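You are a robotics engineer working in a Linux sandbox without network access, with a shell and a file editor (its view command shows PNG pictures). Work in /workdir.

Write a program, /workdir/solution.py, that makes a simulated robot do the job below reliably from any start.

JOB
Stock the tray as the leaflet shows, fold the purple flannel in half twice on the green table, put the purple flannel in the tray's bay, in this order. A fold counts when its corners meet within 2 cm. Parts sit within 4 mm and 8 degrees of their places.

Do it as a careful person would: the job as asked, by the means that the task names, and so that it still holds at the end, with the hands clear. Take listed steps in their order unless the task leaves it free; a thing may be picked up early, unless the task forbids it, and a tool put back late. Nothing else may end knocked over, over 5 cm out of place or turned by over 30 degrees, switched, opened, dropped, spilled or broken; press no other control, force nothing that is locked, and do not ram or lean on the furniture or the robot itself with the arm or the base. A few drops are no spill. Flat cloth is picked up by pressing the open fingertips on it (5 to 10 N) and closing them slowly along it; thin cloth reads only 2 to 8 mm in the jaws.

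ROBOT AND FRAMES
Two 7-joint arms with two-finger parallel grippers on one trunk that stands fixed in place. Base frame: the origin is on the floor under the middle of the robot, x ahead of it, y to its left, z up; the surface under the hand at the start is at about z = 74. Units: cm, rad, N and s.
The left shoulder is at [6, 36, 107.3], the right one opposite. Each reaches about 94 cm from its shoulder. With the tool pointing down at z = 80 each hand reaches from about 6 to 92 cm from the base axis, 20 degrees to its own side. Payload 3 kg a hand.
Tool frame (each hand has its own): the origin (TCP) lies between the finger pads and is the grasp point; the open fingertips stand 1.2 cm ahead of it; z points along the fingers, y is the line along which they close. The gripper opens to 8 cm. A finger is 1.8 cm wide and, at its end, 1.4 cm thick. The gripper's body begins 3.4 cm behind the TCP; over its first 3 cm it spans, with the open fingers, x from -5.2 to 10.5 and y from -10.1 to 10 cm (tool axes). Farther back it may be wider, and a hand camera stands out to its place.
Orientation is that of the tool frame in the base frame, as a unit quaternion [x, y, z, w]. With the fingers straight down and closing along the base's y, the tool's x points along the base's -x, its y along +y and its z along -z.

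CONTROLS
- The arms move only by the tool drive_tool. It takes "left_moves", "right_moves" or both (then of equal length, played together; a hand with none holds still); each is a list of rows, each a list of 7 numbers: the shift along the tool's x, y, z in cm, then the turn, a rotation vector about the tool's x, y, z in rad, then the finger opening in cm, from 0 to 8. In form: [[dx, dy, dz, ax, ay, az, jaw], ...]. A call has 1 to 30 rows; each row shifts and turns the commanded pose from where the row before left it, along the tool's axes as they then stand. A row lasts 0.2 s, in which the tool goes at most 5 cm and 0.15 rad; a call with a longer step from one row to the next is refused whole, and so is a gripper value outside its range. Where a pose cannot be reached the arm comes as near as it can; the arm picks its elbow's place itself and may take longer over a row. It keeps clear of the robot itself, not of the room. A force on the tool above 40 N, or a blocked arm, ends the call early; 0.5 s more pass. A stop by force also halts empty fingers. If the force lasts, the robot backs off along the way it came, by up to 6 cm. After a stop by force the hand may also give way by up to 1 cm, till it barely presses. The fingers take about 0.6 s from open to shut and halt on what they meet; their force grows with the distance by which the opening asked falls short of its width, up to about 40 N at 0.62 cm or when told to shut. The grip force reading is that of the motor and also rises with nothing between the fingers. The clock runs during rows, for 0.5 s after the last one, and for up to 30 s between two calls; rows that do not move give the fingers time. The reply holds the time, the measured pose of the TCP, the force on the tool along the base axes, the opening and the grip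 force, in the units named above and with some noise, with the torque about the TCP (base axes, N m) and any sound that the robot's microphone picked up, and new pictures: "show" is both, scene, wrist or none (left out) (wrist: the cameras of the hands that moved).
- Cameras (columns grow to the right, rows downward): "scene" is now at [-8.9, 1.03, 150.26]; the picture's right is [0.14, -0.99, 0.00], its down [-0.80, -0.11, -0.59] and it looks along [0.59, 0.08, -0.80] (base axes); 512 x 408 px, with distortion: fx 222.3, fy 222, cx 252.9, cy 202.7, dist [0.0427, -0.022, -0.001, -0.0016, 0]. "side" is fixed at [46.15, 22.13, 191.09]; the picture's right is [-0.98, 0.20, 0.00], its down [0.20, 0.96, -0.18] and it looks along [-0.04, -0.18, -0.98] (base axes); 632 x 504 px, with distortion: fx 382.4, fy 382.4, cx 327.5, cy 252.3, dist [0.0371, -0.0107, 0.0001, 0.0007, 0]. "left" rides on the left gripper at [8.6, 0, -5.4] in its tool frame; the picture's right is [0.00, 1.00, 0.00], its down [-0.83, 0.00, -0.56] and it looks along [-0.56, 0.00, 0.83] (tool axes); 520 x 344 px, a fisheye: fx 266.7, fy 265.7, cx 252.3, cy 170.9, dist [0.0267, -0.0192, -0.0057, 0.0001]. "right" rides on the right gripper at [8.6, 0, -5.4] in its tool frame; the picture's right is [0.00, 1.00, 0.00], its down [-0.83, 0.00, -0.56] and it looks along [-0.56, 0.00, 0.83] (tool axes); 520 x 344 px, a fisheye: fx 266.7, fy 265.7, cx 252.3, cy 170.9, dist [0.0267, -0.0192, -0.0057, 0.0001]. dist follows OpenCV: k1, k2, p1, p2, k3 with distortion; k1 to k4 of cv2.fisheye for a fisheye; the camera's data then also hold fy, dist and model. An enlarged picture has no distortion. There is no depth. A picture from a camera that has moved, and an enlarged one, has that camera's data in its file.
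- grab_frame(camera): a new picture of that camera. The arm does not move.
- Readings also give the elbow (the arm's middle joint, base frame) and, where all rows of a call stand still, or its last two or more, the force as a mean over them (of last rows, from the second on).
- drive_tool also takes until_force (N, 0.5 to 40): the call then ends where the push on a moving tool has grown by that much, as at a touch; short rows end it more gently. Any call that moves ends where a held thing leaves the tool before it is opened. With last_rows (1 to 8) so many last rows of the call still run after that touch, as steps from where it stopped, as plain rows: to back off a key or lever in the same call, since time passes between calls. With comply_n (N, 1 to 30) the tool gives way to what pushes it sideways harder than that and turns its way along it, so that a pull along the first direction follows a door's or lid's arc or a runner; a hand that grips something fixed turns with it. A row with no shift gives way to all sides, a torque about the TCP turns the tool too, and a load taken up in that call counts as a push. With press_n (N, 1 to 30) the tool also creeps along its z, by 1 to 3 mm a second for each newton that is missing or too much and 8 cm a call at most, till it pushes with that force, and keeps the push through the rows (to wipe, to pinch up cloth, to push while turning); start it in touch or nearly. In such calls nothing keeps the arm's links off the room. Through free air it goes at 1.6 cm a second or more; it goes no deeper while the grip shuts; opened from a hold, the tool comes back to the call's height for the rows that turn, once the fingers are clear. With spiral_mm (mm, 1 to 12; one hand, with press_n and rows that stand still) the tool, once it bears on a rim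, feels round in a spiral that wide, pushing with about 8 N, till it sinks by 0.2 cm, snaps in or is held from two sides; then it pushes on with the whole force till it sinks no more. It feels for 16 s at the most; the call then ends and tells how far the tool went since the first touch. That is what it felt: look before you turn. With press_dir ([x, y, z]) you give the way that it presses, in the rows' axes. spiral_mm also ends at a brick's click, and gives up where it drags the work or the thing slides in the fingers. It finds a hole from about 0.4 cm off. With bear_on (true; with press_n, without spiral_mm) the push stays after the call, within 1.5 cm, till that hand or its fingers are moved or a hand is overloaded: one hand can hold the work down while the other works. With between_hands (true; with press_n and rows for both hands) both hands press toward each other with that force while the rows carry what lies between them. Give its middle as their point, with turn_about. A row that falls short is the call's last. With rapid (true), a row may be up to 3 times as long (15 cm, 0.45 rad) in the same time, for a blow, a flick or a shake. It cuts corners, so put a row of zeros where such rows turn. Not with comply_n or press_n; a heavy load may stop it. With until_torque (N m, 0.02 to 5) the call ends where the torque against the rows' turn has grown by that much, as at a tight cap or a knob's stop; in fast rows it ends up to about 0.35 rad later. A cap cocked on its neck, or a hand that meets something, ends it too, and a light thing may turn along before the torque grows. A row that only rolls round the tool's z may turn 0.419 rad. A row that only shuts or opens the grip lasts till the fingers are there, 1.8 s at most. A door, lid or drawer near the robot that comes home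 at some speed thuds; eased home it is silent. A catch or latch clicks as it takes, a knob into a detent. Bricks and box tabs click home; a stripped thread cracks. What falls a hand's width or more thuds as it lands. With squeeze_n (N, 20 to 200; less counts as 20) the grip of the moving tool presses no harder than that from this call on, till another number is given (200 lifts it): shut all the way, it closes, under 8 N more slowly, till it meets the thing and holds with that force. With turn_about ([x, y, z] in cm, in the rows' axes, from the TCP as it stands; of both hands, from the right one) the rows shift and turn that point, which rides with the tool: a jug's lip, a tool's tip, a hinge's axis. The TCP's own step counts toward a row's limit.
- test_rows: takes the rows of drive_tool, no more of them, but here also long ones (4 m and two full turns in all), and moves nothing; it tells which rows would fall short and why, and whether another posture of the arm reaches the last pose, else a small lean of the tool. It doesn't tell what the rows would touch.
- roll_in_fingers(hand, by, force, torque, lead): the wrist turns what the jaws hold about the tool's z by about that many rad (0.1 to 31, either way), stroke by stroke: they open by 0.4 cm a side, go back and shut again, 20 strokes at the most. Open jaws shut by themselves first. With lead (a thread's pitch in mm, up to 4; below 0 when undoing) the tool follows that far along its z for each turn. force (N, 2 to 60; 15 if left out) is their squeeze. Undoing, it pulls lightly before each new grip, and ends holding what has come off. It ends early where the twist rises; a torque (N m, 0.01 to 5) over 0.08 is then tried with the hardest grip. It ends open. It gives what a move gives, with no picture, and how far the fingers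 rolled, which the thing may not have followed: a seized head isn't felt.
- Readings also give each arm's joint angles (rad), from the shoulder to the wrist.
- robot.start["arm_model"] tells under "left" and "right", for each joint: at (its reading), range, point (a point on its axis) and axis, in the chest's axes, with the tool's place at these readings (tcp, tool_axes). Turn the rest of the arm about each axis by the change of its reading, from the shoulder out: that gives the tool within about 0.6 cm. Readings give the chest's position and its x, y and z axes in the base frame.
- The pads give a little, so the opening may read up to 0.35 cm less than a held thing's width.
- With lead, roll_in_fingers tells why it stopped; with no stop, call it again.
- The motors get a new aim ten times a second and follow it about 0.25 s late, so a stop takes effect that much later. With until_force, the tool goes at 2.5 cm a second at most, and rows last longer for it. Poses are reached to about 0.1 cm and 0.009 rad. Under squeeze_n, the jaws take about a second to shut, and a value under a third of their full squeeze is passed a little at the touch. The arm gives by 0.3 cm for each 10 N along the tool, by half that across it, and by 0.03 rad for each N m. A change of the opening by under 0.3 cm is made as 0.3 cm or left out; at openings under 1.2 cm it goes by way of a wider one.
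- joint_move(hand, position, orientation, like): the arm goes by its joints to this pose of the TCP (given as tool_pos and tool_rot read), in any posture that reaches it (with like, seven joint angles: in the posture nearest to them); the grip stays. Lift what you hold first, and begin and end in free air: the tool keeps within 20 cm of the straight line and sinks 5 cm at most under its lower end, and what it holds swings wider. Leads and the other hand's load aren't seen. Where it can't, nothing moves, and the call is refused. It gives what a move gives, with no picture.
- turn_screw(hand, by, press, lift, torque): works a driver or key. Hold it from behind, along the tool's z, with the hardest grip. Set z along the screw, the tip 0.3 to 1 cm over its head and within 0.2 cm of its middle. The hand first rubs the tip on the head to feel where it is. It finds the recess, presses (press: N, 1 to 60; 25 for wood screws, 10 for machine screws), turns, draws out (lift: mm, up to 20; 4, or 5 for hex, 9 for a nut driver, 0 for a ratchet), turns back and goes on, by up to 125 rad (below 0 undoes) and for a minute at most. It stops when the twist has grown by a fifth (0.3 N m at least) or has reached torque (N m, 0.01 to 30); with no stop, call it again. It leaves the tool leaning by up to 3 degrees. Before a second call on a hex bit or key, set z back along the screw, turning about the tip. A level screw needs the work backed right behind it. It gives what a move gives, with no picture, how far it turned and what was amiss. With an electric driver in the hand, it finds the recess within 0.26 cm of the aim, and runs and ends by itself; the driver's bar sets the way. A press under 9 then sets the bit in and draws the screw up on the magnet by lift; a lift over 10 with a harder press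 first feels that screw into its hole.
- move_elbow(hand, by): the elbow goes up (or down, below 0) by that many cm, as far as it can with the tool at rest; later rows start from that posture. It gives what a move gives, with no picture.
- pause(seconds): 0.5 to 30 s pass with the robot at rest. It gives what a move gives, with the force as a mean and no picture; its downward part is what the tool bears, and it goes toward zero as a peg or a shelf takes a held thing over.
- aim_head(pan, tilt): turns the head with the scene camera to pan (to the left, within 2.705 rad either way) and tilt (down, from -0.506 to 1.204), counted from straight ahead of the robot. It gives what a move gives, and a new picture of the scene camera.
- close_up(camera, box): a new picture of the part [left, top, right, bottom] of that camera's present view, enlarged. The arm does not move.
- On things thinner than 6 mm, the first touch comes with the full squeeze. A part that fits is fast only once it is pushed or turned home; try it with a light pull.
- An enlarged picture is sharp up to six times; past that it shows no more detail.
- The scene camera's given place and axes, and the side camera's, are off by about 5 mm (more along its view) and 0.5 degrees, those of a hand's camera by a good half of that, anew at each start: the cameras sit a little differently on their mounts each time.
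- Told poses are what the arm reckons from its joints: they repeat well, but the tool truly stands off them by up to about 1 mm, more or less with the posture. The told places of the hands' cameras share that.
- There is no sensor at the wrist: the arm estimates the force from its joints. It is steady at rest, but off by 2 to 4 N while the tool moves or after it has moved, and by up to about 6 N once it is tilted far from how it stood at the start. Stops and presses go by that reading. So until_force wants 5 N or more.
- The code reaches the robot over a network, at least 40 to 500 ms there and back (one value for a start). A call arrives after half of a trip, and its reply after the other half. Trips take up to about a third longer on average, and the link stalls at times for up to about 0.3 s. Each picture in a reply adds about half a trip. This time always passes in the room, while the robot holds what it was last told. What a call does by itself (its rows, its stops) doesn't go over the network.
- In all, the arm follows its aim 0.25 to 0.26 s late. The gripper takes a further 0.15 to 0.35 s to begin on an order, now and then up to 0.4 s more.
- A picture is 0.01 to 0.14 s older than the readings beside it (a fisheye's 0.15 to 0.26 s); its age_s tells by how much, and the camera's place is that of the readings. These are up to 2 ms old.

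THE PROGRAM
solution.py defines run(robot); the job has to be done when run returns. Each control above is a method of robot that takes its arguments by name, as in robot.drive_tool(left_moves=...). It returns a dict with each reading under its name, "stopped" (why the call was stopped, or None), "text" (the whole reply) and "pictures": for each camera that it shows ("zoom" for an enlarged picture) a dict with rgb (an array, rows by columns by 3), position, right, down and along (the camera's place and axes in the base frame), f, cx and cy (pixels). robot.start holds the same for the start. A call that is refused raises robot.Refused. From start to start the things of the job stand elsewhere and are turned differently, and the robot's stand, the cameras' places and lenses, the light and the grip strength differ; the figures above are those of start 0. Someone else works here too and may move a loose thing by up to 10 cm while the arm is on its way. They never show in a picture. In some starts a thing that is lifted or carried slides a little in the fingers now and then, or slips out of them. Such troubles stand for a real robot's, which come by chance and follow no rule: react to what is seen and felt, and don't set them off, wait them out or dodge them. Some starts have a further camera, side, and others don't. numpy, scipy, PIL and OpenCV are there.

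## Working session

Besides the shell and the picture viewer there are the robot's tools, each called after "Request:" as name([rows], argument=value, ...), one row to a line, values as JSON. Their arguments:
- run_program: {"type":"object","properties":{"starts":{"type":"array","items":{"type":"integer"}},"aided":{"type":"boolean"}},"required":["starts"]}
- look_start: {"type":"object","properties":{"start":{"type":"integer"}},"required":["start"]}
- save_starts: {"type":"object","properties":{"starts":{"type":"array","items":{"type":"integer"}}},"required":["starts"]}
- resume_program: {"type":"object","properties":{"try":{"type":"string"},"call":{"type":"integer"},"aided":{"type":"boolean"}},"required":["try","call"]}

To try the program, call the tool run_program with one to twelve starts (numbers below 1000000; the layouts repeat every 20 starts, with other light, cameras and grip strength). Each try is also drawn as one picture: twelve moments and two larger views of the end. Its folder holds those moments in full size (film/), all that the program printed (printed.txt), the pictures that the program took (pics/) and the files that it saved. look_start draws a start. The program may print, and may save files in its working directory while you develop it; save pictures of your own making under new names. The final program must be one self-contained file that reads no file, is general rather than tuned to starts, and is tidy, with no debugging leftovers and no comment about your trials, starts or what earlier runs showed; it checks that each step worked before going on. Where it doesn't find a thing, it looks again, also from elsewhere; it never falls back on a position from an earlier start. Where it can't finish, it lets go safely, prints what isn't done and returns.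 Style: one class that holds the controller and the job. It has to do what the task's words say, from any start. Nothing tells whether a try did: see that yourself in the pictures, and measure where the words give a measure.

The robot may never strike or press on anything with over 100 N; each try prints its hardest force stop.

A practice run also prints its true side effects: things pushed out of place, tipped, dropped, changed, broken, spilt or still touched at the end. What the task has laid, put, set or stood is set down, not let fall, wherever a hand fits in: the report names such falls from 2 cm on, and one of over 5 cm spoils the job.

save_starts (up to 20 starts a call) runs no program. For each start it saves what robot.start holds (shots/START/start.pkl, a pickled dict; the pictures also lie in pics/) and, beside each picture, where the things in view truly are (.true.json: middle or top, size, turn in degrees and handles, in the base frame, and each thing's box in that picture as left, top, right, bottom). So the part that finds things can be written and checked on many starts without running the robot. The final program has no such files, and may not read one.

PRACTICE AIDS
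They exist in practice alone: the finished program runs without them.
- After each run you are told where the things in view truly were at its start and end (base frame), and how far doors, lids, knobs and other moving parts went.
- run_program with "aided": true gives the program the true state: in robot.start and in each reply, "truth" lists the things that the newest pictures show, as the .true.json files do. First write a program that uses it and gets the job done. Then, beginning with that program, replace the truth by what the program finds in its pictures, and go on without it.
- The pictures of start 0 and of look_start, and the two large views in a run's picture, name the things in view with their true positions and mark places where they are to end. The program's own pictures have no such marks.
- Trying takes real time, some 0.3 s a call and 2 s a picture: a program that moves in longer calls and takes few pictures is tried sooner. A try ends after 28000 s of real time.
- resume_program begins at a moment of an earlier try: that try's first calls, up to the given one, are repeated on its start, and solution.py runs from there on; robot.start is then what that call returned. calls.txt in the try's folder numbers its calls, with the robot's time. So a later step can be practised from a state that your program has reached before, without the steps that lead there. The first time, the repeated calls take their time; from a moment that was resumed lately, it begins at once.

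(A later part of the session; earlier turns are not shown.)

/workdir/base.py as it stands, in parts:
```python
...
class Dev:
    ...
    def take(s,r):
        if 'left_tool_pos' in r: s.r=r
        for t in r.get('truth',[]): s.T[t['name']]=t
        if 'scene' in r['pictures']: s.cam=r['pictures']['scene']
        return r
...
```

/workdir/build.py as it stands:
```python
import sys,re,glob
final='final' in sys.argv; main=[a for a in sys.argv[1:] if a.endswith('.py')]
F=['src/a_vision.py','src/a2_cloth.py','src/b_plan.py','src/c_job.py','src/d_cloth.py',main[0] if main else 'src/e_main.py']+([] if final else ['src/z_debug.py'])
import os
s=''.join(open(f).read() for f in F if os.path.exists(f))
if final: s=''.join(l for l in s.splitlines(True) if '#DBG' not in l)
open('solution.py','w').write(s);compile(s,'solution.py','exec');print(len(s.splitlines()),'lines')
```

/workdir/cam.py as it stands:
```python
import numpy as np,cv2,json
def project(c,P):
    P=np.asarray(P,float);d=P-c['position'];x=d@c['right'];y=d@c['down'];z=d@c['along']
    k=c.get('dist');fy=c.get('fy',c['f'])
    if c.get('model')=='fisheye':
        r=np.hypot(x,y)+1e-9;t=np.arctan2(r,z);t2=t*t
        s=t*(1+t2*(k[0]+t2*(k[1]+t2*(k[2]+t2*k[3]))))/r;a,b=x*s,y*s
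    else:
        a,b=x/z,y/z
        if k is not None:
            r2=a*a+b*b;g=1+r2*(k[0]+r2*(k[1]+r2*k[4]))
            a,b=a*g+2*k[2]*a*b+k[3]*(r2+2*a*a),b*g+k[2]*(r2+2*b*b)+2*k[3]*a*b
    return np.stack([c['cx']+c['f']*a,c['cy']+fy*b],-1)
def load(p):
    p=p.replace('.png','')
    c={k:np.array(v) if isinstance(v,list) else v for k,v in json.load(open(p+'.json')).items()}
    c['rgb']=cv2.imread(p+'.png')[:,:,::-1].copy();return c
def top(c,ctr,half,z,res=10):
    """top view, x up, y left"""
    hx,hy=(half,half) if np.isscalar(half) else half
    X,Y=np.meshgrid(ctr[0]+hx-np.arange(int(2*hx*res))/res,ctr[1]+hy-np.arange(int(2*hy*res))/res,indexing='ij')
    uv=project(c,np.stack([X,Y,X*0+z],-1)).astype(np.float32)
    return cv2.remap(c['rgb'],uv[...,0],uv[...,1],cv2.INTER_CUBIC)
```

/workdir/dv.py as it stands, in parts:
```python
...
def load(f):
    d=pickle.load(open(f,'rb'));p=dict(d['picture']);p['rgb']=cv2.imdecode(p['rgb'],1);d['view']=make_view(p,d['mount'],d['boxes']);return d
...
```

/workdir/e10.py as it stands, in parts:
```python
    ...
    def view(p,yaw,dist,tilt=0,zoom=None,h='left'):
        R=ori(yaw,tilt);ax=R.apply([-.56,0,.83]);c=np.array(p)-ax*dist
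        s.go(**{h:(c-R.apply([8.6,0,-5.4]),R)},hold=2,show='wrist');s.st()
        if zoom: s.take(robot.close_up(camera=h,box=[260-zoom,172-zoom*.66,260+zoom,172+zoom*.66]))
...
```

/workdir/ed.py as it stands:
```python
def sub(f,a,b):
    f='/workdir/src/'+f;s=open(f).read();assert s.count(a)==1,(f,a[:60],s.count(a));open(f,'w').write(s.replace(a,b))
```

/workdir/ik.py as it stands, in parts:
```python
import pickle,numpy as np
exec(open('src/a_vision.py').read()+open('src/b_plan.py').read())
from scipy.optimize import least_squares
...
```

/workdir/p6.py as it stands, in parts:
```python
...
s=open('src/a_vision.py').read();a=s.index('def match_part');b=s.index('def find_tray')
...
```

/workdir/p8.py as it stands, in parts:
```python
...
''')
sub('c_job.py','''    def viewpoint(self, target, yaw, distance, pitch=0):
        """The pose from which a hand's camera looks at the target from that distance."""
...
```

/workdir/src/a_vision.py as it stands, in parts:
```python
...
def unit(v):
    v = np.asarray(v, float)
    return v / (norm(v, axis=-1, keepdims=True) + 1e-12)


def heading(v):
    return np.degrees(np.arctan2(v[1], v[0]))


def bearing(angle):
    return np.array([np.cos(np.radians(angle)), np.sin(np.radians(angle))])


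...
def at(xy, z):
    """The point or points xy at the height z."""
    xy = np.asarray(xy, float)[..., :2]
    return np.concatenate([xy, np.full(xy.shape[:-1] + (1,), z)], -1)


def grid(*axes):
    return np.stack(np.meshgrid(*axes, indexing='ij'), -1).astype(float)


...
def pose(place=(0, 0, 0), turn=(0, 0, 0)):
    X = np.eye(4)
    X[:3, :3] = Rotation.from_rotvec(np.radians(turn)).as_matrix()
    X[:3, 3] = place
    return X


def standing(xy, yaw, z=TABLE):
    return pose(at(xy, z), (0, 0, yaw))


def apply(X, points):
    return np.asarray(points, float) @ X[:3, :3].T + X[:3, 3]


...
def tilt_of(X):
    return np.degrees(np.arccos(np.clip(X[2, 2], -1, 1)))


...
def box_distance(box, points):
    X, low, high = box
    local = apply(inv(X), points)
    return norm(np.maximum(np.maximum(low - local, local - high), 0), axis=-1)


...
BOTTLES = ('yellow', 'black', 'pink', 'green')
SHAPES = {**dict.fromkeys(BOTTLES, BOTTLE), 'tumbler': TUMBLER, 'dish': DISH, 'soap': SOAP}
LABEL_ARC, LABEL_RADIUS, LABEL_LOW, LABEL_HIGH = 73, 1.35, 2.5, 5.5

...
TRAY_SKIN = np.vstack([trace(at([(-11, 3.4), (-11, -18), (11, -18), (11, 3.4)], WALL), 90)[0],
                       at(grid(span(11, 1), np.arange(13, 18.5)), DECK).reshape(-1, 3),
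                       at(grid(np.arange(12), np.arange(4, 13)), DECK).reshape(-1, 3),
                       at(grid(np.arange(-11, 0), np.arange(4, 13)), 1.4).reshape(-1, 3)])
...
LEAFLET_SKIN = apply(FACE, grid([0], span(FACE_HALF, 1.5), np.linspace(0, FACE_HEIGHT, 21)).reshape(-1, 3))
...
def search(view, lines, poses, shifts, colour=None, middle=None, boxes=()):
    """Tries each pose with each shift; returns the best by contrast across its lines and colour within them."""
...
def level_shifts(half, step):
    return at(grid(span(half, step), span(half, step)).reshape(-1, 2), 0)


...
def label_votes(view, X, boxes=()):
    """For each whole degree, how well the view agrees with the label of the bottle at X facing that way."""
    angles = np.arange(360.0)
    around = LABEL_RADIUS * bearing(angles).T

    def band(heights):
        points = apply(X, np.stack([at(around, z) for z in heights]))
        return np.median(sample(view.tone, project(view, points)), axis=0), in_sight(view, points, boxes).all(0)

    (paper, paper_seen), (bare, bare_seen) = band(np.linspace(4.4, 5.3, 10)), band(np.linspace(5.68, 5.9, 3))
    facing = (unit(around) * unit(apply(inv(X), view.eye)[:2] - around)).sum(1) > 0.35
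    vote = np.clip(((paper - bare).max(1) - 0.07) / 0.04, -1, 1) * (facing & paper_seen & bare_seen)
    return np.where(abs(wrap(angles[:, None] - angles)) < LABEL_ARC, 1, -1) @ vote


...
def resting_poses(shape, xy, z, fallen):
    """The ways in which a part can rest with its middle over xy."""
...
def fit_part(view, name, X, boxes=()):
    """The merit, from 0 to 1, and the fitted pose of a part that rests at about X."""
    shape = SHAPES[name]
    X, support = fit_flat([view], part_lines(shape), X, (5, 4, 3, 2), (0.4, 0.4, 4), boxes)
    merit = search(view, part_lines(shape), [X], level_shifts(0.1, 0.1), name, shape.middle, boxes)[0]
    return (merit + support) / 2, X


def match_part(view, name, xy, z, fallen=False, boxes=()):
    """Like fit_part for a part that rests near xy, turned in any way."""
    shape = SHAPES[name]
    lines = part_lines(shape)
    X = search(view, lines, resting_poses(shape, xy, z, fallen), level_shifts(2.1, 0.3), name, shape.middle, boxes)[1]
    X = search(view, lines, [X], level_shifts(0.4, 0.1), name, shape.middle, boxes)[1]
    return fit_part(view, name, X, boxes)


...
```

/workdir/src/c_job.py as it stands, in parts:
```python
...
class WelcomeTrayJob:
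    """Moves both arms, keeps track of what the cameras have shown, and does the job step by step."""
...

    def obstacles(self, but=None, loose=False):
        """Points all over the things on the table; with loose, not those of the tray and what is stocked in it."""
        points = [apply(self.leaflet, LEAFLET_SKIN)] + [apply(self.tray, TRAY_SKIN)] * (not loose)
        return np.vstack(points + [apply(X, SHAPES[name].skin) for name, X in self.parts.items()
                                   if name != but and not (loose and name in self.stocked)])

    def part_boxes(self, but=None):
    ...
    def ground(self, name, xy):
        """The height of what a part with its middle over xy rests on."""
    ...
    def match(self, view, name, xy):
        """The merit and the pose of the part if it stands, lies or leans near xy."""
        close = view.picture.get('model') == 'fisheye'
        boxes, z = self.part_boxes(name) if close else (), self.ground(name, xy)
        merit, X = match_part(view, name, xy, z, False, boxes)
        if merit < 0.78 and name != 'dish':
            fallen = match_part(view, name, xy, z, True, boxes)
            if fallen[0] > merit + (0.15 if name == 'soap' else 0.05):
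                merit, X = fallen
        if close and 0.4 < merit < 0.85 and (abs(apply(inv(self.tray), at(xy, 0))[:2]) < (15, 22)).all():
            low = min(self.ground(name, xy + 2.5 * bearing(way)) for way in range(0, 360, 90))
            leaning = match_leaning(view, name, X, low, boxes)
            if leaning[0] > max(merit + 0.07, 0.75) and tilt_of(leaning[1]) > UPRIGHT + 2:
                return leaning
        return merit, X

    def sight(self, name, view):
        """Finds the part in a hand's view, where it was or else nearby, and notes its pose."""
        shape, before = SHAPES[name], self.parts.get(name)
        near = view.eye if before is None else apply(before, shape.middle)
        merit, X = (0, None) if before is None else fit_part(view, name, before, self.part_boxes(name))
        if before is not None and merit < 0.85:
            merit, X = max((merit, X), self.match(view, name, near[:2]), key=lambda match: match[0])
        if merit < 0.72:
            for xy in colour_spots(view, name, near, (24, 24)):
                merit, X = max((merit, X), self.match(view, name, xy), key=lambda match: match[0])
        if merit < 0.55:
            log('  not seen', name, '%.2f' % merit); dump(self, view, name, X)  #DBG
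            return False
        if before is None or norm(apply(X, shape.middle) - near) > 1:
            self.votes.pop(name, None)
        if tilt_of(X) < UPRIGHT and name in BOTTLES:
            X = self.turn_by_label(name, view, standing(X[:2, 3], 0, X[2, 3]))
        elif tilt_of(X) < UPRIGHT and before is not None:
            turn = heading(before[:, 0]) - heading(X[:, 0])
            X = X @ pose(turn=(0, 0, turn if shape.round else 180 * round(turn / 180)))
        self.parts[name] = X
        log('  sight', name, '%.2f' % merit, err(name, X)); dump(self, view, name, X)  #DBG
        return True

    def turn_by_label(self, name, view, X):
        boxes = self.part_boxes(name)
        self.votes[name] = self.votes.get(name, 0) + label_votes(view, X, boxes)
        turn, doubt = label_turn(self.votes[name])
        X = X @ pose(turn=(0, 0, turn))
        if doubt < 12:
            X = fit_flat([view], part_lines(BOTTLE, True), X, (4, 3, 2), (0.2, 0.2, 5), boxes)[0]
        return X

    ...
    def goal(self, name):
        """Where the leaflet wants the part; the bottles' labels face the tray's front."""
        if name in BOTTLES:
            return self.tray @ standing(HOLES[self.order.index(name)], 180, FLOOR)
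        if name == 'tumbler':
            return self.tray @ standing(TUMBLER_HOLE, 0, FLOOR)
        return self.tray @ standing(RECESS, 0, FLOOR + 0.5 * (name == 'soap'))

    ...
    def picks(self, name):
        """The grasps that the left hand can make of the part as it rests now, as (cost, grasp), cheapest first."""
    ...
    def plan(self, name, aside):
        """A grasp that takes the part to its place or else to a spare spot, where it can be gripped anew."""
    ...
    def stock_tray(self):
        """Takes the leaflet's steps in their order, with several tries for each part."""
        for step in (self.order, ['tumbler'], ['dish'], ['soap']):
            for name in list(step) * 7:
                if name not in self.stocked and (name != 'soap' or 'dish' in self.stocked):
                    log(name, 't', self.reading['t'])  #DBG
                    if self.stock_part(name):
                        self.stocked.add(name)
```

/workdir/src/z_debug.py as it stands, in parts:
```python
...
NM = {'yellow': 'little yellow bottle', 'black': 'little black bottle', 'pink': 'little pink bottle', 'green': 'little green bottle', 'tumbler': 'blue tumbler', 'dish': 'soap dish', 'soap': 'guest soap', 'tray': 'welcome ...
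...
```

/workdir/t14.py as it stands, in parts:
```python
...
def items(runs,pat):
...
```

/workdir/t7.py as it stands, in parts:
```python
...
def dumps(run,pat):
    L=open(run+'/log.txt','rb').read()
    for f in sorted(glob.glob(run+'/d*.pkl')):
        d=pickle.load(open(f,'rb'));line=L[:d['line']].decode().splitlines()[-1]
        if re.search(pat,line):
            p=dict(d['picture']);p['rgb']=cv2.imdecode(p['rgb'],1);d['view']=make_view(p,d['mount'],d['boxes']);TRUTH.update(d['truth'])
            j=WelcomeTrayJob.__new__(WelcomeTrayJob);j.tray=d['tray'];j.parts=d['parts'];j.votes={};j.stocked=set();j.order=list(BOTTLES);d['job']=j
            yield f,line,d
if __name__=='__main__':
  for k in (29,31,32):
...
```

View /workdir/v/a.png

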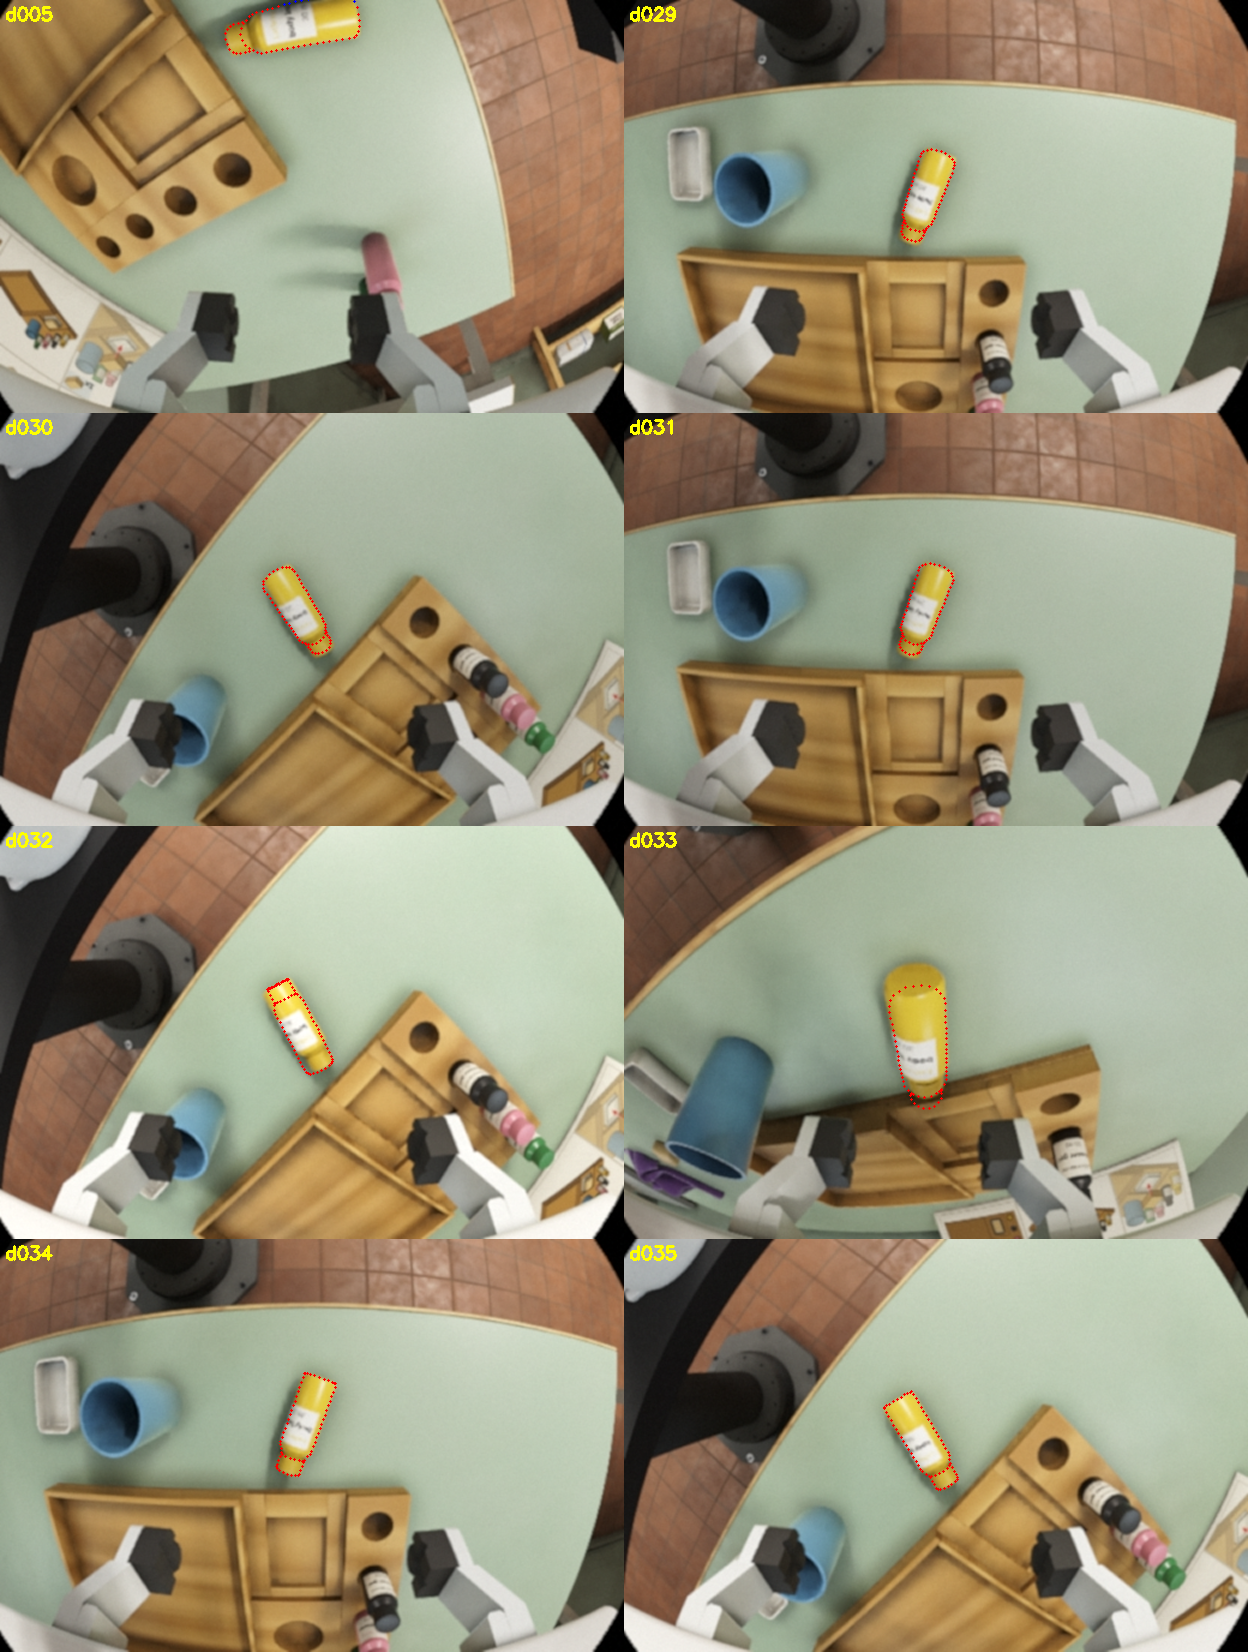

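```bash
cd /workdir; cat > /tmp/e.py <<'E'
from ed import sub
sub('a_vision.py',"LABEL_ARC, LABEL_RADIUS, LABEL_LOW, LABEL_HIGH = 73,","LABEL_ARC, LABEL_RADIUS, LABEL_LOW, LABEL_HIGH = 75,")
sub('a_vision.py','''    facing = (unit(around) * unit(apply(inv(X), view.eye)[:2] - around)).sum(1) > 0.35
    vote = np.clip(((paper - bare).max(1) - 0.07) / 0.04, -1, 1) * (facing & paper_seen & bare_seen)
''','''    rays = apply(inv(X), view.eye) - at(around, 5)
    toward = (unit(around) * rays[:, :2]).sum(1)
    seen = paper_seen & bare_seen & (toward > 0.35 * norm(rays[:, :2], axis=1)) & (toward > 0.2 * norm(rays, axis=1))
    if not seen.any():
        return np.zeros(len(angles))
    contrast = (paper - bare).max(1)
    vote = np.clip(2 * contrast / max(0.07, 0.55 * np.percentile(contrast[seen], 90)) - 2, -1, 1) * seen
''')
sub('c_job.py',"(0.2, 0.2, 5), boxes)[0]","(0.2, 0.2, 1.5), boxes)[0]")
sub('c_job.py','''    def obstacles(self, but=None, loose=False):
        """Points all over the things on the table; with loose, not those of the tray and what is stocked in it."""
        points = [apply(self.leaflet, LEAFLET_SKIN)] + [apply(self.tray, TRAY_SKIN)] * (not loose)
        return np.vstack(points + [apply(X, SHAPES[name].skin) for name, X in self.parts.items()
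                                   if name != but and not (loose and name in self.stocked)])
''','''    def obstacles(self, *but):
        """Points all over the things on the table."""
        return np.vstack([apply(self.leaflet, LEAFLET_SKIN), apply(self.tray, TRAY_SKIN)]
                         + [apply(X, SHAPES[name].skin) for name, X in self.parts.items() if name not in but])
''')
E
python3 /tmp/e.py; git diff --stat 2>/dev/null | tail -1; diff <(sed -n '/def plan/,/def spare_pose/p' src_bak1/c_job.py) <(sed -n '/def plan/,/def spare_pose/p' src/c_job.py) | head -60; grep -n 'plan\|STOP\|down' runs/025_start55/log.txt | sed -n '/dish/,$p' | head; awk '/^dish t/{f=1} /^soap t/{f=0} f' runs/025_start55/log.txt | cut -c1-140 | head -50
```

```text
1,13c1,4
<     def plan(self, name):
<         """A grasp that takes the part to its place or, failing that, to a spot where it can be gripped anew."""
<         X, obstacles = self.parts[name], self.obstacles(name)
<         picks = []
<         for grasp in GRASPS[name]:
<             if tilt_of(X @ grasp.pose) > 140 and (name != 'soap' or abs((X @ grasp.pose)[2, 1]) < 0.2):
<                 cost = self.strain('left', X @ grasp.pose, grasp.opening, obstacles) + abs(grasp.pitch) / 60
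<                 cost += 20 * abs((X @ grasp.pose)[2, 1]) + abs(wrist_roll('left', X @ grasp.pose) + 20) / 400
<                 cost += min(apart(self.tool('left'), X @ grasp.pose)[1], 30) / 150
<                 if cost < np.inf:
<                     picks.append((cost, grasp))
<         picks.sort(key=lambda pick: pick[0])
<         options = []
---
>     def plan(self, name, aside):
>         """A grasp that takes the part to its place or else to a spare spot, where it can be gripped anew."""
>         picks, options = self.picks(name), []
>         finals = [pick for pick in picks if pick[1].final and not aside and tilt_of(self.parts[name]) < UPRIGHT]
15,30c6,19
<         for cost, grasp in [pick for pick in picks if pick[1].final][:4 if name == 'tumbler' else None]:
<             for turn in turns:
<                 end = self.release_pose(name, turn) @ grasp.pose
<                 yaw = yaw_and_lean(inv(self.tray) @ end)[0]
<                 off = abs(abs(yaw) - 35) if name in BOTTLES else abs(yaw) if name == 'tumbler' else 0
<                 if off < 70:
<                     cost_there = self.strain('left', end, grasp.width + 1, obstacles, 0.1) + off / 50
<                     options.append(SimpleNamespace(cost=cost + cost_there, grasp=grasp, turn=turn, spot=None))
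<         best = min(options, key=lambda option: option.cost, default=None)
<         if best is not None and best.cost < np.inf:
<             return best
<         for cost, grasp in picks[:8]:
<             spot = self.spare_pose(name, grasp.pose, grasp.width)
<             if spot is not None:
<                 return SimpleNamespace(cost=cost, grasp=grasp, turn=None, spot=spot)
<         return None
---
>         obstacles = self.obstacles(name) if SHAPES[name].round else self.obstacles(name, loose=True)
>         for (cost, grasp), turn in itertools.product(finals[:4 if name == 'tumbler' else None], turns):
>             end = self.release_pose(name, turn) @ grasp.pose
>             yaw = abs(yaw_and_lean(inv(self.tray) @ end)[0])
>             # A label that is seen from a little to the side shows one of its edges sharply.
>             off = abs(yaw - 35) + 50 * (yaw < 20) if name in BOTTLES else yaw if name == 'tumbler' else 0
>             if off < 90:
>                 cost += self.strain('left', end, grasp.width + 1, obstacles, 0.1) + off / 50
>                 options.append(SimpleNamespace(cost=cost, grasp=grasp, turn=turn, spot=None))
>         if all(option.cost == np.inf for option in options):
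>             for cost, grasp in picks[:6]:
>                 cost_there, spot = self.spare_pose(name, grasp)
>                 options.append(SimpleNamespace(cost=cost + cost_there, grasp=grasp, turn=None, spot=spot))
>         return min((option for option in options if option.cost < np.inf), key=lambda option: option.cost, default=None)
32c21
<     def spare_pose(self, name, grasp, width):
---
>     def spare_pose(self, name, grasp):
dish t 184.7
  plan cost 0.6 pitch 0 yaw 10 place yaw -90
  sight dish 0.90 E[0.02 0.05 0.  ] y0 t0/0
  held 0.67 0.72 0.61 dev [-0.06 -0.02 -0.01][-0. -0.  0.] E[ 0.12  0.01 -0.05] y0 t1/0
  grip 0.21 43.0
  held 0.73 0.75 0.48 dev [-0.21  0.02  0.11][-0. -1. -0.] E[-0.05 -0.31 -0.16] y1 t1/0
  tray 0.57 E[0.02 0.08 0.  ] y0 t0/0
  tray 0.79 E[0.03 0.07 0.  ] y0 t0/0
  held 0.73 0.66 0.49 dev [-0.05 -0.04  0.05][ 0. -1. -0.] E[ 0.03 -0.32 -0.22] y0 t1/1
  tray 0.71 E[0.04 0.09 0.  ] y0 t0/0
  SHORT [0.7  1.65] [array([53.96, 20.45, 78.41])]
  down (0, 0) above 2.18 [-0.4, 3.5, 0.0]
  STOP stopped in row 2 (left hand): the force on the tool passed its limit at 40 N (the readings are from after the 
  down (-0.13, 0) above 2.23 [0.9, -0.4, 0.6]
  STOP stopped in row 2 (left hand): the force on the tool passed its limit at 40 N (the readings are from after the 
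  down (0.13, 0) above 2.24 [0.7, 0.6, 0.4]
  held 0.72 0.68 0.52 dev [0.   0.04 0.01][-0.  0.  0.] E[-0.   -0.33 -0.17] y0 t0/2
  tray 0.91 E[0.05 0.08 0.  ] y0 t0/0
  SHORT [0.71 1.61] [array([53.93, 20.44, 78.41])]
  down (0, 0) above 2.12 [0.6, 1.7, 0.8]
  STOP stopped in row 2 (left hand): the force on the tool passed its limit at 40 N (the readings are from after the 
  down (0, 0.13) above 2.20 [-0.9, 0.8, 1.5]
  STOP stopped in row 2 (left hand): the force on the tool passed its limit at 40 N (the readings are from after the 
  down (0, -0.13) above 2.24 [-1.3, 0.1, -0.8]
  STOP stopped in row 2 (left hand): the force on the tool passed its limit at 40 N (the readings are from after the 
  down (-0.26, 0) above 2.25 [0.4, -1.0, -1.6]
  STOP stopped in row 2 (left hand): the force on the tool passed its limit at 40 N (the readings are from after the 
  down (0.26, 0) above 2.23 [-0.6, -0.2, -0.1]
  held 0.73 0.70 0.52 dev [-0.   -0.04  0.01][ 0. -0. -0.] E[-0.06 -0.35 -0.19] y0 t0/2
  tray 0.92 E[0.03 0.09 0.  ] y0 t0/0
  SHORT [0.68 1.74] [array([53.95, 20.45, 78.42])]
  down (0, 0) above 2.12 [-0.7, -0.6, 1.1]
  STOP stopped in row 2 (left hand): the force on the tool passed its limit at 40 N (the readings are from after the 
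  down (-0.15, 0.2) above 2.22 [1.3, -0.8, 0.6]
  STOP stopped in row 2 (left hand): the force on the tool passed its limit at 40 N (the readings are from after the 
  down (-0.15, -0.2) above 2.25 [-0.6, -0.6, -0.6]
  STOP stopped in row 2 (left hand): the force on the tool passed its limit at 40 N (the readings are from after the 
  down (0.15, 0.2) above 2.27 [-1.7, 1.2, -0.6]
  STOP stopped in row 2 (left hand): the force on the tool passed its limit at 40 N (the readings are from after the 
  down (0.15, -0.2) above 2.28 [-0.8, 0.0, 2.5]
  held 0.88 0.71 0.70 dev [ 0.17  0.01 -0.21][-0.  2.  0.] E[ 0.05 -0.15 -0.02] y-0 t2/2
  down (0, 0) above 0.00 [0.0, 1.4, -0.1]
  sight dish 0.94 E[ 0.03 -0.03  0.  ] y1 t0/0
  check [  4.94 -15.14   0.  ] turn 30.1 doubt 0
dish t 280.4
  plan cost 0.5 pitch 0 yaw -59 place yaw -90
  sight dish 0.94 E[-0.04  0.02  0.  ] y1 t0/0
  held 0.73 0.79 0.83 dev [-0.21  0.01  0.01][-0.  1. -0.] E[ 0.03 -0.1  -0.  ] y1 t1/0
  grip 0.21 43.0
  held 0.75 0.72 0.74 dev [-0.12 -0.09  0.  ][ 0. -0. -0.] E[-0.08 -0.05 -0.04] y-0 t0/0
```

```bash
cd /workdir; cat > /tmp/e.py <<'E'
from ed import sub
sub('c_job.py',"        obstacles = self.obstacles(name) if SHAPES[name].round else self.obstacles(name, loose=True)\n","        obstacles = self.obstacles(name)\n")
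sub('c_job.py','''                        self.stocked.add(name)''','''                        self.stocked.add(name)
                        self.parts[name] = self.goal(name)''')
sub('c_job.py','''        if merit < 0.78 and name != 'dish':
            fallen = match_part(view, name, xy, z, True, boxes)
            if fallen[0] > merit + (0.15 if name == 'soap' else 0.05):
                merit, X = fallen
        if close and 0.4 < merit < 0.85 and (abs(apply(inv(self.tray), at(xy, 0))[:2]) < (15, 22)).all():
''','''        if merit < 0.78 and name != 'dish':
            fallen = match_part(view, name, xy, z, True, boxes)
            if fallen[0] > merit + (0.15 if name == 'soap' else 0.05):
                merit, X = fallen
        if close and 0.4 < merit < 0.85 and self.touches_tray(name, X):
''')
sub('c_job.py','''    def sight(self, name, view):''','''    def touches_tray(self, name, X):
        return (abs(apply(inv(self.tray) @ X, SHAPES[name].skin)[:, :2]) < (11.3, 18.3)).all(1).any()

    def sight(self, name, view):''')
sub('a_vision.py','''    X = search(view, lines, [X], level_shifts(0.4, 0.1), name, shape.middle, boxes)[1]
    return fit_part(view, name, X, boxes)
''','''    ends = [X]
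    if fallen and shape.round:
        ends.append(X @ pose(shape.middle, (180, 0, 0)) @ pose(-shape.middle))
    starts = [search(view, lines, [X], level_shifts(0.6, 0.1), name, shape.middle, boxes)[1] for X in ends]
    return max((fit_part(view, name, X, boxes) for X in starts), key=lambda match: match[0])
''')
E
python3 /tmp/e.py; python3 build.py m_exp.py; cat > t17.py <<'E'
from t7 import *
import time
for f,line,d in dumps('runs/025_start50','sight yellow.*/90'):
    j=d['job'];j.leaflet=standing((95,25),0);print(f[-8:],line[:60],'->',end='');t=time.process_time()
    j.sight('yellow',d['view']);print('     %.1fs'%(time.process_time()-t))
E
python3 t17.py
```

```text
1846 lines
d005.pkl   sight yellow 0.80 E[ 0.25 -0.15  1.27] y-26 t118/90 ->  sight yellow 0.88 E[ 0.07  0.04 -0.07] y-180 t90/90
     0.2s
d029.pkl   sight yellow 0.78 E[-0.   -0.04  1.27] y-27 t118/90 ->  sight yellow 0.88 E[ 0.08  0.03 -0.07] y0 t90/90
     0.2s
d030.pkl   sight yellow 0.77 E[0.06 0.11 1.27] y-31 t118/90 ->  sight yellow 0.91 E[ 0.05  0.   -0.07] y0 t90/90
     0.2s
d031.pkl   sight yellow 0.79 E[-0.01 -0.01  1.27] y-27 t118/90 ->  sight yellow 0.88 E[ 0.1   0.04 -0.07] y0 t90/90
     0.2s
d032.pkl   sight yellow 0.76 E[ 0.04 -0.02 -0.07] y-3 t90/90 ->  sight yellow 0.91 E[ 0.08  0.02 -0.07] y0 t90/90
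     0.2s
d033.pkl   sight yellow 0.65 E[ 1.38 -0.48 -0.07] y180 t90/90 ->  sight yellow 0.81 E[ 0.18 -0.03 -0.07] y0 t90/90
     0.2s
d034.pkl   sight yellow 0.89 E[ 0.06  0.03 -0.07] y-180 t90/90 ->  sight yellow 0.90 E[ 0.06  0.02 -0.07] y-179 t90/90
     0.0s
d035.pkl   sight yellow 0.92 E[ 0.05  0.   -0.07] y-180 t90/90 ->  sight yellow 0.92 E[ 0.05  0.   -0.07] y-180 t90/90
     0.0s
d036.pkl   sight yellow 0.88 E[ 0.07  0.04 -0.07] y-180 t90/90 ->  sight yellow 0.88 E[ 0.07  0.04 -0.07] y-180 t90/90
     0.0s
d037.pkl   sight yellow 0.91 E[ 0.05  0.02 -0.07] y-180 t90/90 ->  sight yellow 0.91 E[ 0.05  0.02 -0.07] y-180 t90/90
     0.0s
d038.pkl   sight yellow 0.90 E[ 0.08  0.04 -0.07] y-180 t90/90 ->  sight yellow 0.89 E[ 0.08  0.04 -0.07] y-180 t90/90
     0.0s
d039.pkl   sight yellow 0.91 E[ 0.06  0.03 -0.07] y-180 t90/90 ->  sight yellow 0.92 E[ 0.06  0.03 -0.07] y-179 t90/90
     0.0s
d040.pkl   sight yellow 0.89 E[ 0.07  0.05 -0.07] y-180 t90/90 ->  sight yellow 0.89 E[ 0.07  0.06 -0.07] y-180 t90/90
     0.0s
d041.pkl   sight yellow 0.92 E[ 0.09  0.03 -0.07] y-180 t90/90 ->  sight yellow 0.93 E[ 0.09  0.03 -0.07] y-180 t90/90
     0.0s
```

```bash
cd /workdir; ls shots/0; python3 -c "
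import json,glob
t=json.load(open(glob.glob('shots/0/*scene*.true.json')[0]));print(type(t))
for x in (t if isinstance(t,list) else t['things']): print({k:x[k] for k in x if k in('name','centre','yaw','size')})"; cat t9.py | head -40
```

```text
pics
start.pkl
from cv import *
from cam import load as ld
import time
out=[]
for f in ['runs/004_start0/pics/003_right.png','runs/006_start6/pics/008_right.png','runs/006_start6/pics/016_right.png','runs/009_start6/pics/040_right.png','runs/010_start6/pics/060_right.png','runs/010_start6/pics/056_right.png']:
    v=make_view(ld(f),np.zeros(6));t=time.time();out.append(show_cloth(v));print(time.time()-t)
mont(out,3)
for k in (27,29,31,32):
    v=make_view(ld(f'runs/021_start{k}/pics/005_scene.png'),np.zeros(6));print(find_table(v)-find_tray(v)[:2,3])Traceback (most recent call last):
  File "<string>", line 3, in <module>
    t=json.load(open(glob.glob('shots/0/*scene*.true.json')[0]));print(type(t))
                     ~~~~~~~~~~~~~~~~~~~~~~~~~~~~~~~~~~~~~~^^^
IndexError: list index out of range
```

```bash
cd /workdir; python3 -c "
import json,glob
t=json.load(open(glob.glob('shots/0/pics/*scene*.true.json')[0]));print(type(t))
for x in (t if isinstance(t,list) else t['things']): print({k:x[k] for k in x if k in('name','centre','yaw','size')})"; cat t8.py | head -40; cat t6.py | head -30
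```

```text
<class 'dict'>
{'name': 'little green bottle', 'centre': [38.7, 25.9, 78.0], 'size': [2.7, 2.7, 8.0], 'yaw': 131.0}
{'name': 'little pink bottle', 'centre': [53.0, -13.8, 78.0], 'size': [2.7, 2.7, 8.0], 'yaw': 29.0}
{'name': 'little black bottle', 'centre': [50.1, 39.7, 78.0], 'size': [2.7, 2.7, 8.0], 'yaw': -39.0}
{'name': 'little yellow bottle', 'centre': [46.9, -9.5, 78.0], 'size': [2.7, 2.7, 8.0], 'yaw': 63.0}
{'name': 'blue tumbler', 'centre': [36.1, 17.1, 78.0], 'size': [5.4, 5.3, 8.0], 'yaw': -81.0}
{'name': 'soap dish', 'centre': [35.9, 4.8, 75.0], 'size': [5.0, 7.4, 2.0], 'yaw': 129.0}
{'name': 'guest soap', 'centre': [40.2, -19.8, 75.2], 'size': [3.6, 5.6, 2.4], 'yaw': 29.0}
{'name': 'purple flannel', 'centre': [51.2, -33.7, 75.5]}
{'name': 'green table', 'size': [148.0, 78.0], 'yaw': -90.0}
{'name': "tray's bay", 'size': [20.0, 20.4], 'yaw': -90.0}
{'name': 'welcome tray', 'centre': [55.4, 17.0, 75.4], 'size': [36.0, 22.0, 2.8], 'yaw': -90.0}
{'name': 'leaflet', 'centre': [77.8, 30.3, 87.3], 'size': [42.0, 19.3, 26.5], 'yaw': -90.0}
from t1 import *
for k in range(20):
    T=truth(k);tr=np.array(T['welcome tray']['centre'][:2]);v=make_view(load(f'shots/{k}/pics/000_scene.png'),np.zeros(6));Lf=find_leaflet(v)
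    f=T['purple flannel'];c=np.array(f['own_corners'][1]);m=np.array(f['centre'])
    print(k,tr,'leaf right foot rel',(apply(Lf,(0,-21,0))[:2]-tr).round(0),'c1',c,'dir %.0f'%heading(c-m),'to front %.0f right %.0f'%(c[0]-tr[0]+26,c[1]-tr[1]+101))
from t1 import *
out=[]
for k in (104,109,111):
    v=make_view(load(f'shots/{k}/pics/000_scene.png'),np.zeros(6));X=find_tray(v)
    c=project(v,X[:3,3]).astype(int);w=np.uint8(v.colours['wood']*255)[...,None].repeat(3,2)
    out.append(np.vstack([cv2.resize(a[c[1]-60:c[1]+60,c[0]-80:c[0]+80],None,fx=2.5,fy=2.5) for a in(v.rgb,w)]))
cv2.imwrite('v/a.png',np.hstack(out)[...,::-1])
```

```bash
cd /workdir; cat > t18.py <<'E'
# dry test of plans for fallen parts
from t7 import *
import json,time
def log(*a): pass
def job_for(k):
    T={t['name']:t for t in json.load(open(glob.glob(f'shots/{k}/pics/*scene*.true.json')[0]))['things']}
    j=WelcomeTrayJob.__new__(WelcomeTrayJob);tr=T['welcome tray'];j.tray=standing(tr['centre'],tr['yaw']+90);j.order=list(BOTTLES);j.votes={};j.stocked=set()
    L=T['leaflet'];j.leaflet=standing(np.array(L['centre'][:2])-7*bearing(L['yaw']+90),L['yaw']+90)
    j.parts={n:standing(T[NM[n]]['centre'],T[NM[n]]['yaw']+(-90 if n in BOTTLES else 90)) for n in SHAPES if NM[n] in T}
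    fl=np.array(T['purple flannel']['centre'][:2])
    spots=apply(j.tray,at(grid((-19,-10,0),np.arange(-37,38,9.0)).reshape(-1,2),0))
    j.spare_spots=[s for s in spots if norm(s[:2]-fl)>17 and (abs(apply(inv(j.tray),s)[:2])>(15,22)).any() and all(norm(X[:2,3]-s[:2])>5 for X in j.parts.values())]
    j.reading={'left_tool_pos':[50,30,95],'left_tool_rot':[0,1,0,0]}
    return j
if __name__=='__main__':
    rng=np.random.default_rng(1);res=[]
    for n in range(int(sys.argv[2])):
        j=job_for(n%20);order=list(SHAPES);name=rng.choice(BOTTLES) if sys.argv[1]=='bottle' else sys.argv[1]
        if name not in j.parts: continue
        for o in order[:order.index(name)]: j.parts[o]=j.goal(o);j.stocked.add(o)
        a,b=j.parts[name][:2,3],j.goal(name)[:2,3]
        for _ in range(200):
            xy=a+(b-a)*rng.random()+rng.normal(0,2.5,2);z=j.ground(name,xy);P=resting_poses(SHAPES[name],xy,z,True);X=P[rng.integers(len(P))]
            if all(j.ground(name,p[:2])==z for p in apply(X,SHAPES[name].skin)) and box_distance((X,SHAPES[name].low-(0,0,0),SHAPES[name].high),j.obstacles(name)[j.obstacles(name)[:,2]>z+.1]).min()>.1 and xy[0]>j.tray[0,3]-24: break
        j.parts[name]=X;seq=[];t=time.process_time();np0=len(j.picks(name))
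        for step in range(4):
            p=j.plan(name,False)
            if p is None: seq.append('NONE(%d picks)'%len(j.picks(name)));break
            if p.spot is None: seq.append('ok');break
            seq.append('%d%s'%(p.grasp.pitch,'L' if tilt_of(p.spot)>80 else ''));j.parts[name]=p.spot
        res.append(seq[-1]=='ok')
        if not res[-1] or len(sys.argv)>3: print(n%20,name,'rel',apply(inv(j.tray),at(xy,0))[:2].round(0),'cap %.0f'%heading(X[:2,2]),seq,'%.1fs'%(time.process_time()-t))
    print(np.mean(res))
E
python3 t18.py bottle 60 v
```

```text
0 black rel [-5. 21.] cap 12 ['NONE(0 picks)'] 0.2sTraceback (most recent call last):
  File "/workdir/t18.py", line 18, in <module>
    j=job_for(n%20);order=list(SHAPES);name=rng.choice(BOTTLES) if sys.argv[1]=='bottle' else sys.argv[1]
  File "/workdir/t18.py", line 8, in job_for
    L=T['leaflet'];j.leaflet=standing(np.array(L['centre'][:2])-7*bearing(L['yaw']+90),L['yaw']+90)
      ~^^^^^^^^^^^
KeyError: 'leaflet'
```

```bash
cd /workdir; python3 - <<'E'
import re
s=open('t18.py').read()
s=s.replace("T={t['name']:t for t in json.load(open(glob.glob(f'shots/{k}/pics/*scene*.true.json')[0]))['things']}","T={t['name']:t for f in glob.glob(f'shots/{k}/pics/*.true.json')+glob.glob(f'shots/{k+100}/pics/*.true.json') for t in json.load(open(f))['things']}")
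s=s.replace("L=T['leaflet']","L=T.get('leaflet') or dict(centre=j.tray[:3,3]+(23,12,0),yaw=-90)")
open('t18.py','w').write(s)
E
python3 t18.py bottle 60 v
```

```text
0 black rel [-5. 21.] cap 12 ['NONE(0 picks)'] 0.2s
1 black rel [-22.  10.] cap 132 ['-68', 'ok'] 0.6s
2 yellow rel [-14.   7.] cap -72 ['NONE(0 picks)'] 0.1s
3 black rel [-24.   4.] cap 60 ['NONE(0 picks)'] 0.1s
4 green rel [-5. -4.] cap -48 ['90L', '-68', 'ok'] 0.8s
5 green rel [-10.  20.] cap -12 ['NONE(0 picks)'] 0.1s
6 green rel [-6. -3.] cap 48 ['-78', 'ok'] 0.6s
7 pink rel [-15.   5.] cap -84 ['90L', '-78', 'ok'] 0.8s
8 black rel [-13.  18.] cap 84 ['NONE(0 picks)'] 0.2s
9 green rel [-6. 23.] cap 168 ['NONE(0 picks)'] 0.2s
10 black rel [-14.   9.] cap -84 ['NONE(0 picks)'] 0.2s
11 green rel [4. 8.] cap 72 ['NONE(0 picks)'] 0.2s
12 yellow rel [-6. 22.] cap 0 ['NONE(0 picks)'] 0.2s
13 green rel [-18.   6.] cap 84 ['NONE(0 picks)'] 0.0s
14 green rel [ 3. 23.] cap 24 ['-68', 'ok'] 0.5s
15 pink rel [-20.   5.] cap -144 ['NONE(0 picks)'] 0.2s
16 pink rel [-22. -34.] cap 48 ['-78', 'ok'] 0.5s
17 yellow rel [-12.  26.] cap 96 ['NONE(0 picks)'] 0.1s
18 yellow rel [-24.   9.] cap -144 ['NONE(0 picks)'] 0.0s
19 yellow rel [-18.   1.] cap -36 ['NONE(0 picks)'] 0.1s
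0 green rel [-17.   9.] cap 12 ['NONE(0 picks)'] 0.2s
1 green rel [-20.  24.] cap 120 ['-68', 'ok'] 0.6s
2 black rel [-16.  19.] cap 156 ['NONE(0 picks)'] 0.1s
3 yellow rel [-14.  15.] cap -84 ['NONE(0 picks)'] 0.2s
4 yellow rel [-20.  18.] cap -24 ['90L', '-68', 'ok'] 0.8s
5 green rel [-15.  19.] cap 72 ['-68', 'ok'] 0.4s
6 black rel [-14.  24.] cap 120 ['-68', 'ok'] 0.5s
7 black rel [-19. -11.] cap 24 ['NONE(0 picks)'] 0.2s
8 black rel [-17.  19.] cap 108 ['-68', 'ok'] 0.5s
9 black rel [-17. -11.] cap 48 ['NONE(0 picks)'] 0.2s
10 green rel [ 3. 24.] cap 72 ['-68', 'ok'] 0.7s
11 black rel [-6. 21.] cap -12 ['NONE(0 picks)'] 0.2s
12 black rel [-22. -12.] cap -48 ['NONE(0 picks)'] 0.1s
13 black rel [-13.   9.] cap -84 ['NONE(0 picks)'] 0.1s
14 yellow rel [-19.  14.] cap 96 ['NONE(0 picks)'] 0.2s
15 green rel [ 2. 23.] cap 36 ['-68', 'ok'] 0.6s
16 yellow rel [-16.   3.] cap -36 ['NONE(0 picks)'] 0.0s
17 black rel [-14.  -2.] cap 120 ['-68', 'ok'] 0.5s
18 green rel [-5. 22.] cap -156 ['NONE(0 picks)'] 0.2s
19 black rel [-11.  21.] cap 12 ['NONE(0 picks)'] 0.2s
0 green rel [ 7. 10.] cap 84 ['NONE(0 picks)'] 0.2s
1 black rel [-16.  17.] cap -168 ['-78', 'ok'] 0.5s
2 yellow rel [-16.  -1.] cap 120 ['NONE(0 picks)'] 0.1s
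3 black rel [-15.   8.] cap -36 ['NONE(0 picks)'] 0.1s
4 pink rel [-15.   9.] cap 168 ['-90L', '-68', 'ok'] 0.7s
5 yellow rel [-18.   7.] cap -156 ['NONE(0 picks)'] 0.1s
6 green rel [-4. -5.] cap -72 ['90L', '-78', 'ok'] 0.7s
7 yellow rel [-6.  8.] cap 180 ['-78', 'ok'] 0.5s
8 green rel [-7.  7.] cap 132 ['NONE(0 picks)'] 0.2s
9 yellow rel [-15.  16.] cap -108 ['NONE(0 picks)'] 0.2s
10 green rel [ 5. 25.] cap -96 ['90L', '-78', 'ok'] 0.8s
11 pink rel [-14.  -4.] cap 72 ['NONE(0 picks)'] 0.2s
12 green rel [-19.  21.] cap 48 ['-68', 'ok'] 0.5s
13 green rel [ 5. 11.] cap 60 ['NONE(0 picks)'] 0.2s
14 green rel [ 6. 10.] cap 84 ['NONE(0 picks)'] 0.2s
15 yellow rel [-17.  23.] cap -156 ['-90L', '-68', 'ok'] 0.8s
16 pink rel [-13. -35.] cap -36 ['-68', 'ok'] 0.6s
17 green rel [-3. 25.] cap 48 ['-68', 'ok'] 0.6s
18 green rel [-6. 24.] cap -36 ['NONE(0 picks)'] 0.1s
19 black rel [-15.  23.] cap 48 ['NONE(0 picks)'] 0.2s
0.38333333333333336
```

```bash
cd /workdir; cat > t19.py <<'E'
from t18 import *
rng=np.random.default_rng(1);from collections import Counter;C=Counter()
for n in range(100):
    j=job_for(n%20);order=list(SHAPES);name=rng.choice(BOTTLES)
    if name not in j.parts: continue
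    a,b=j.parts[name][:2,3],j.goal(name)[:2,3]
    for o in order[:order.index(name)]: j.parts[o]=j.goal(o)
    for _ in range(200):
        xy=a+(b-a)*rng.random()+rng.normal(0,2.5,2);z=j.ground(name,xy);P=resting_poses(SHAPES[name],xy,z,True);X=P[rng.integers(len(P))]
        if all(j.ground(name,p[:2])==z for p in apply(X,SHAPES[name].skin)) and box_distance((X,SHAPES[name].low-(0,0,0),SHAPES[name].high),j.obstacles(name)[j.obstacles(name)[:,2]>z+.1]).min()>.1 and xy[0]>j.tray[0,3]-24: break
    j.parts={name:X}
    if j.picks(name): C['ok']+=1;continue
    tray=j.tray;j.tray=standing((200,0),0);r='tray' if j.picks(name) else 'reach';C[r]+=1
    print(n%20,r,'abs',xy.round(0),'rel',apply(inv(tray),at(xy,0))[:2].round(0),'cap %.0f'%heading(X[:2,2]),z)
print(C)
E
python3 t19.py
```

```text
0 tray abs [50. 38.] rel [-5. 21.] cap 12 74.0
2 tray abs [46. 34.] rel [-14.   7.] cap -72 74.0
5 tray abs [46. 42.] rel [-10.  20.] cap -12 74.0
10 tray abs [46. 36.] rel [-14.   9.] cap -84 74.0
12 tray abs [54. 39.] rel [-6. 22.] cap 0 74.0
13 reach abs [33. 28.] rel [-18.   6.] cap 84 74.0
18 reach abs [32. 36.] rel [-24.   9.] cap -144 74.0
3 tray abs [41. 47.] rel [-14.  15.] cap -84 74.0
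11 tray abs [59. 38.] rel [-6. 21.] cap -12 74.0
13 tray abs [37. 31.] rel [-13.   9.] cap -84 74.0
16 tray abs [35. 30.] rel [-16.   3.] cap -36 74.0
18 tray abs [51. 49.] rel [-5. 22.] cap -156 74.0
19 tray abs [49. 43.] rel [-11.  21.] cap 12 74.0
11 tray abs [51. 13.] rel [-14.  -4.] cap 72 74.0
3 tray abs [49. 42.] rel [-6. 10.] cap -168 75.4
4 tray abs [40. 45.] rel [-15.  13.] cap -72 74.0
16 reach abs [30. 43.] rel [-20.  16.] cap -60 74.0
1 tray abs [55. 46.] rel [-15.  19.] cap -60 74.0
13 reach abs [33. 20.] rel [-17.  -2.] cap 144 74.0
18 tray abs [41. 40.] rel [-14.  13.] cap 72 74.0
Counter({'ok': 80, 'tray': 16, 'reach': 4})
```

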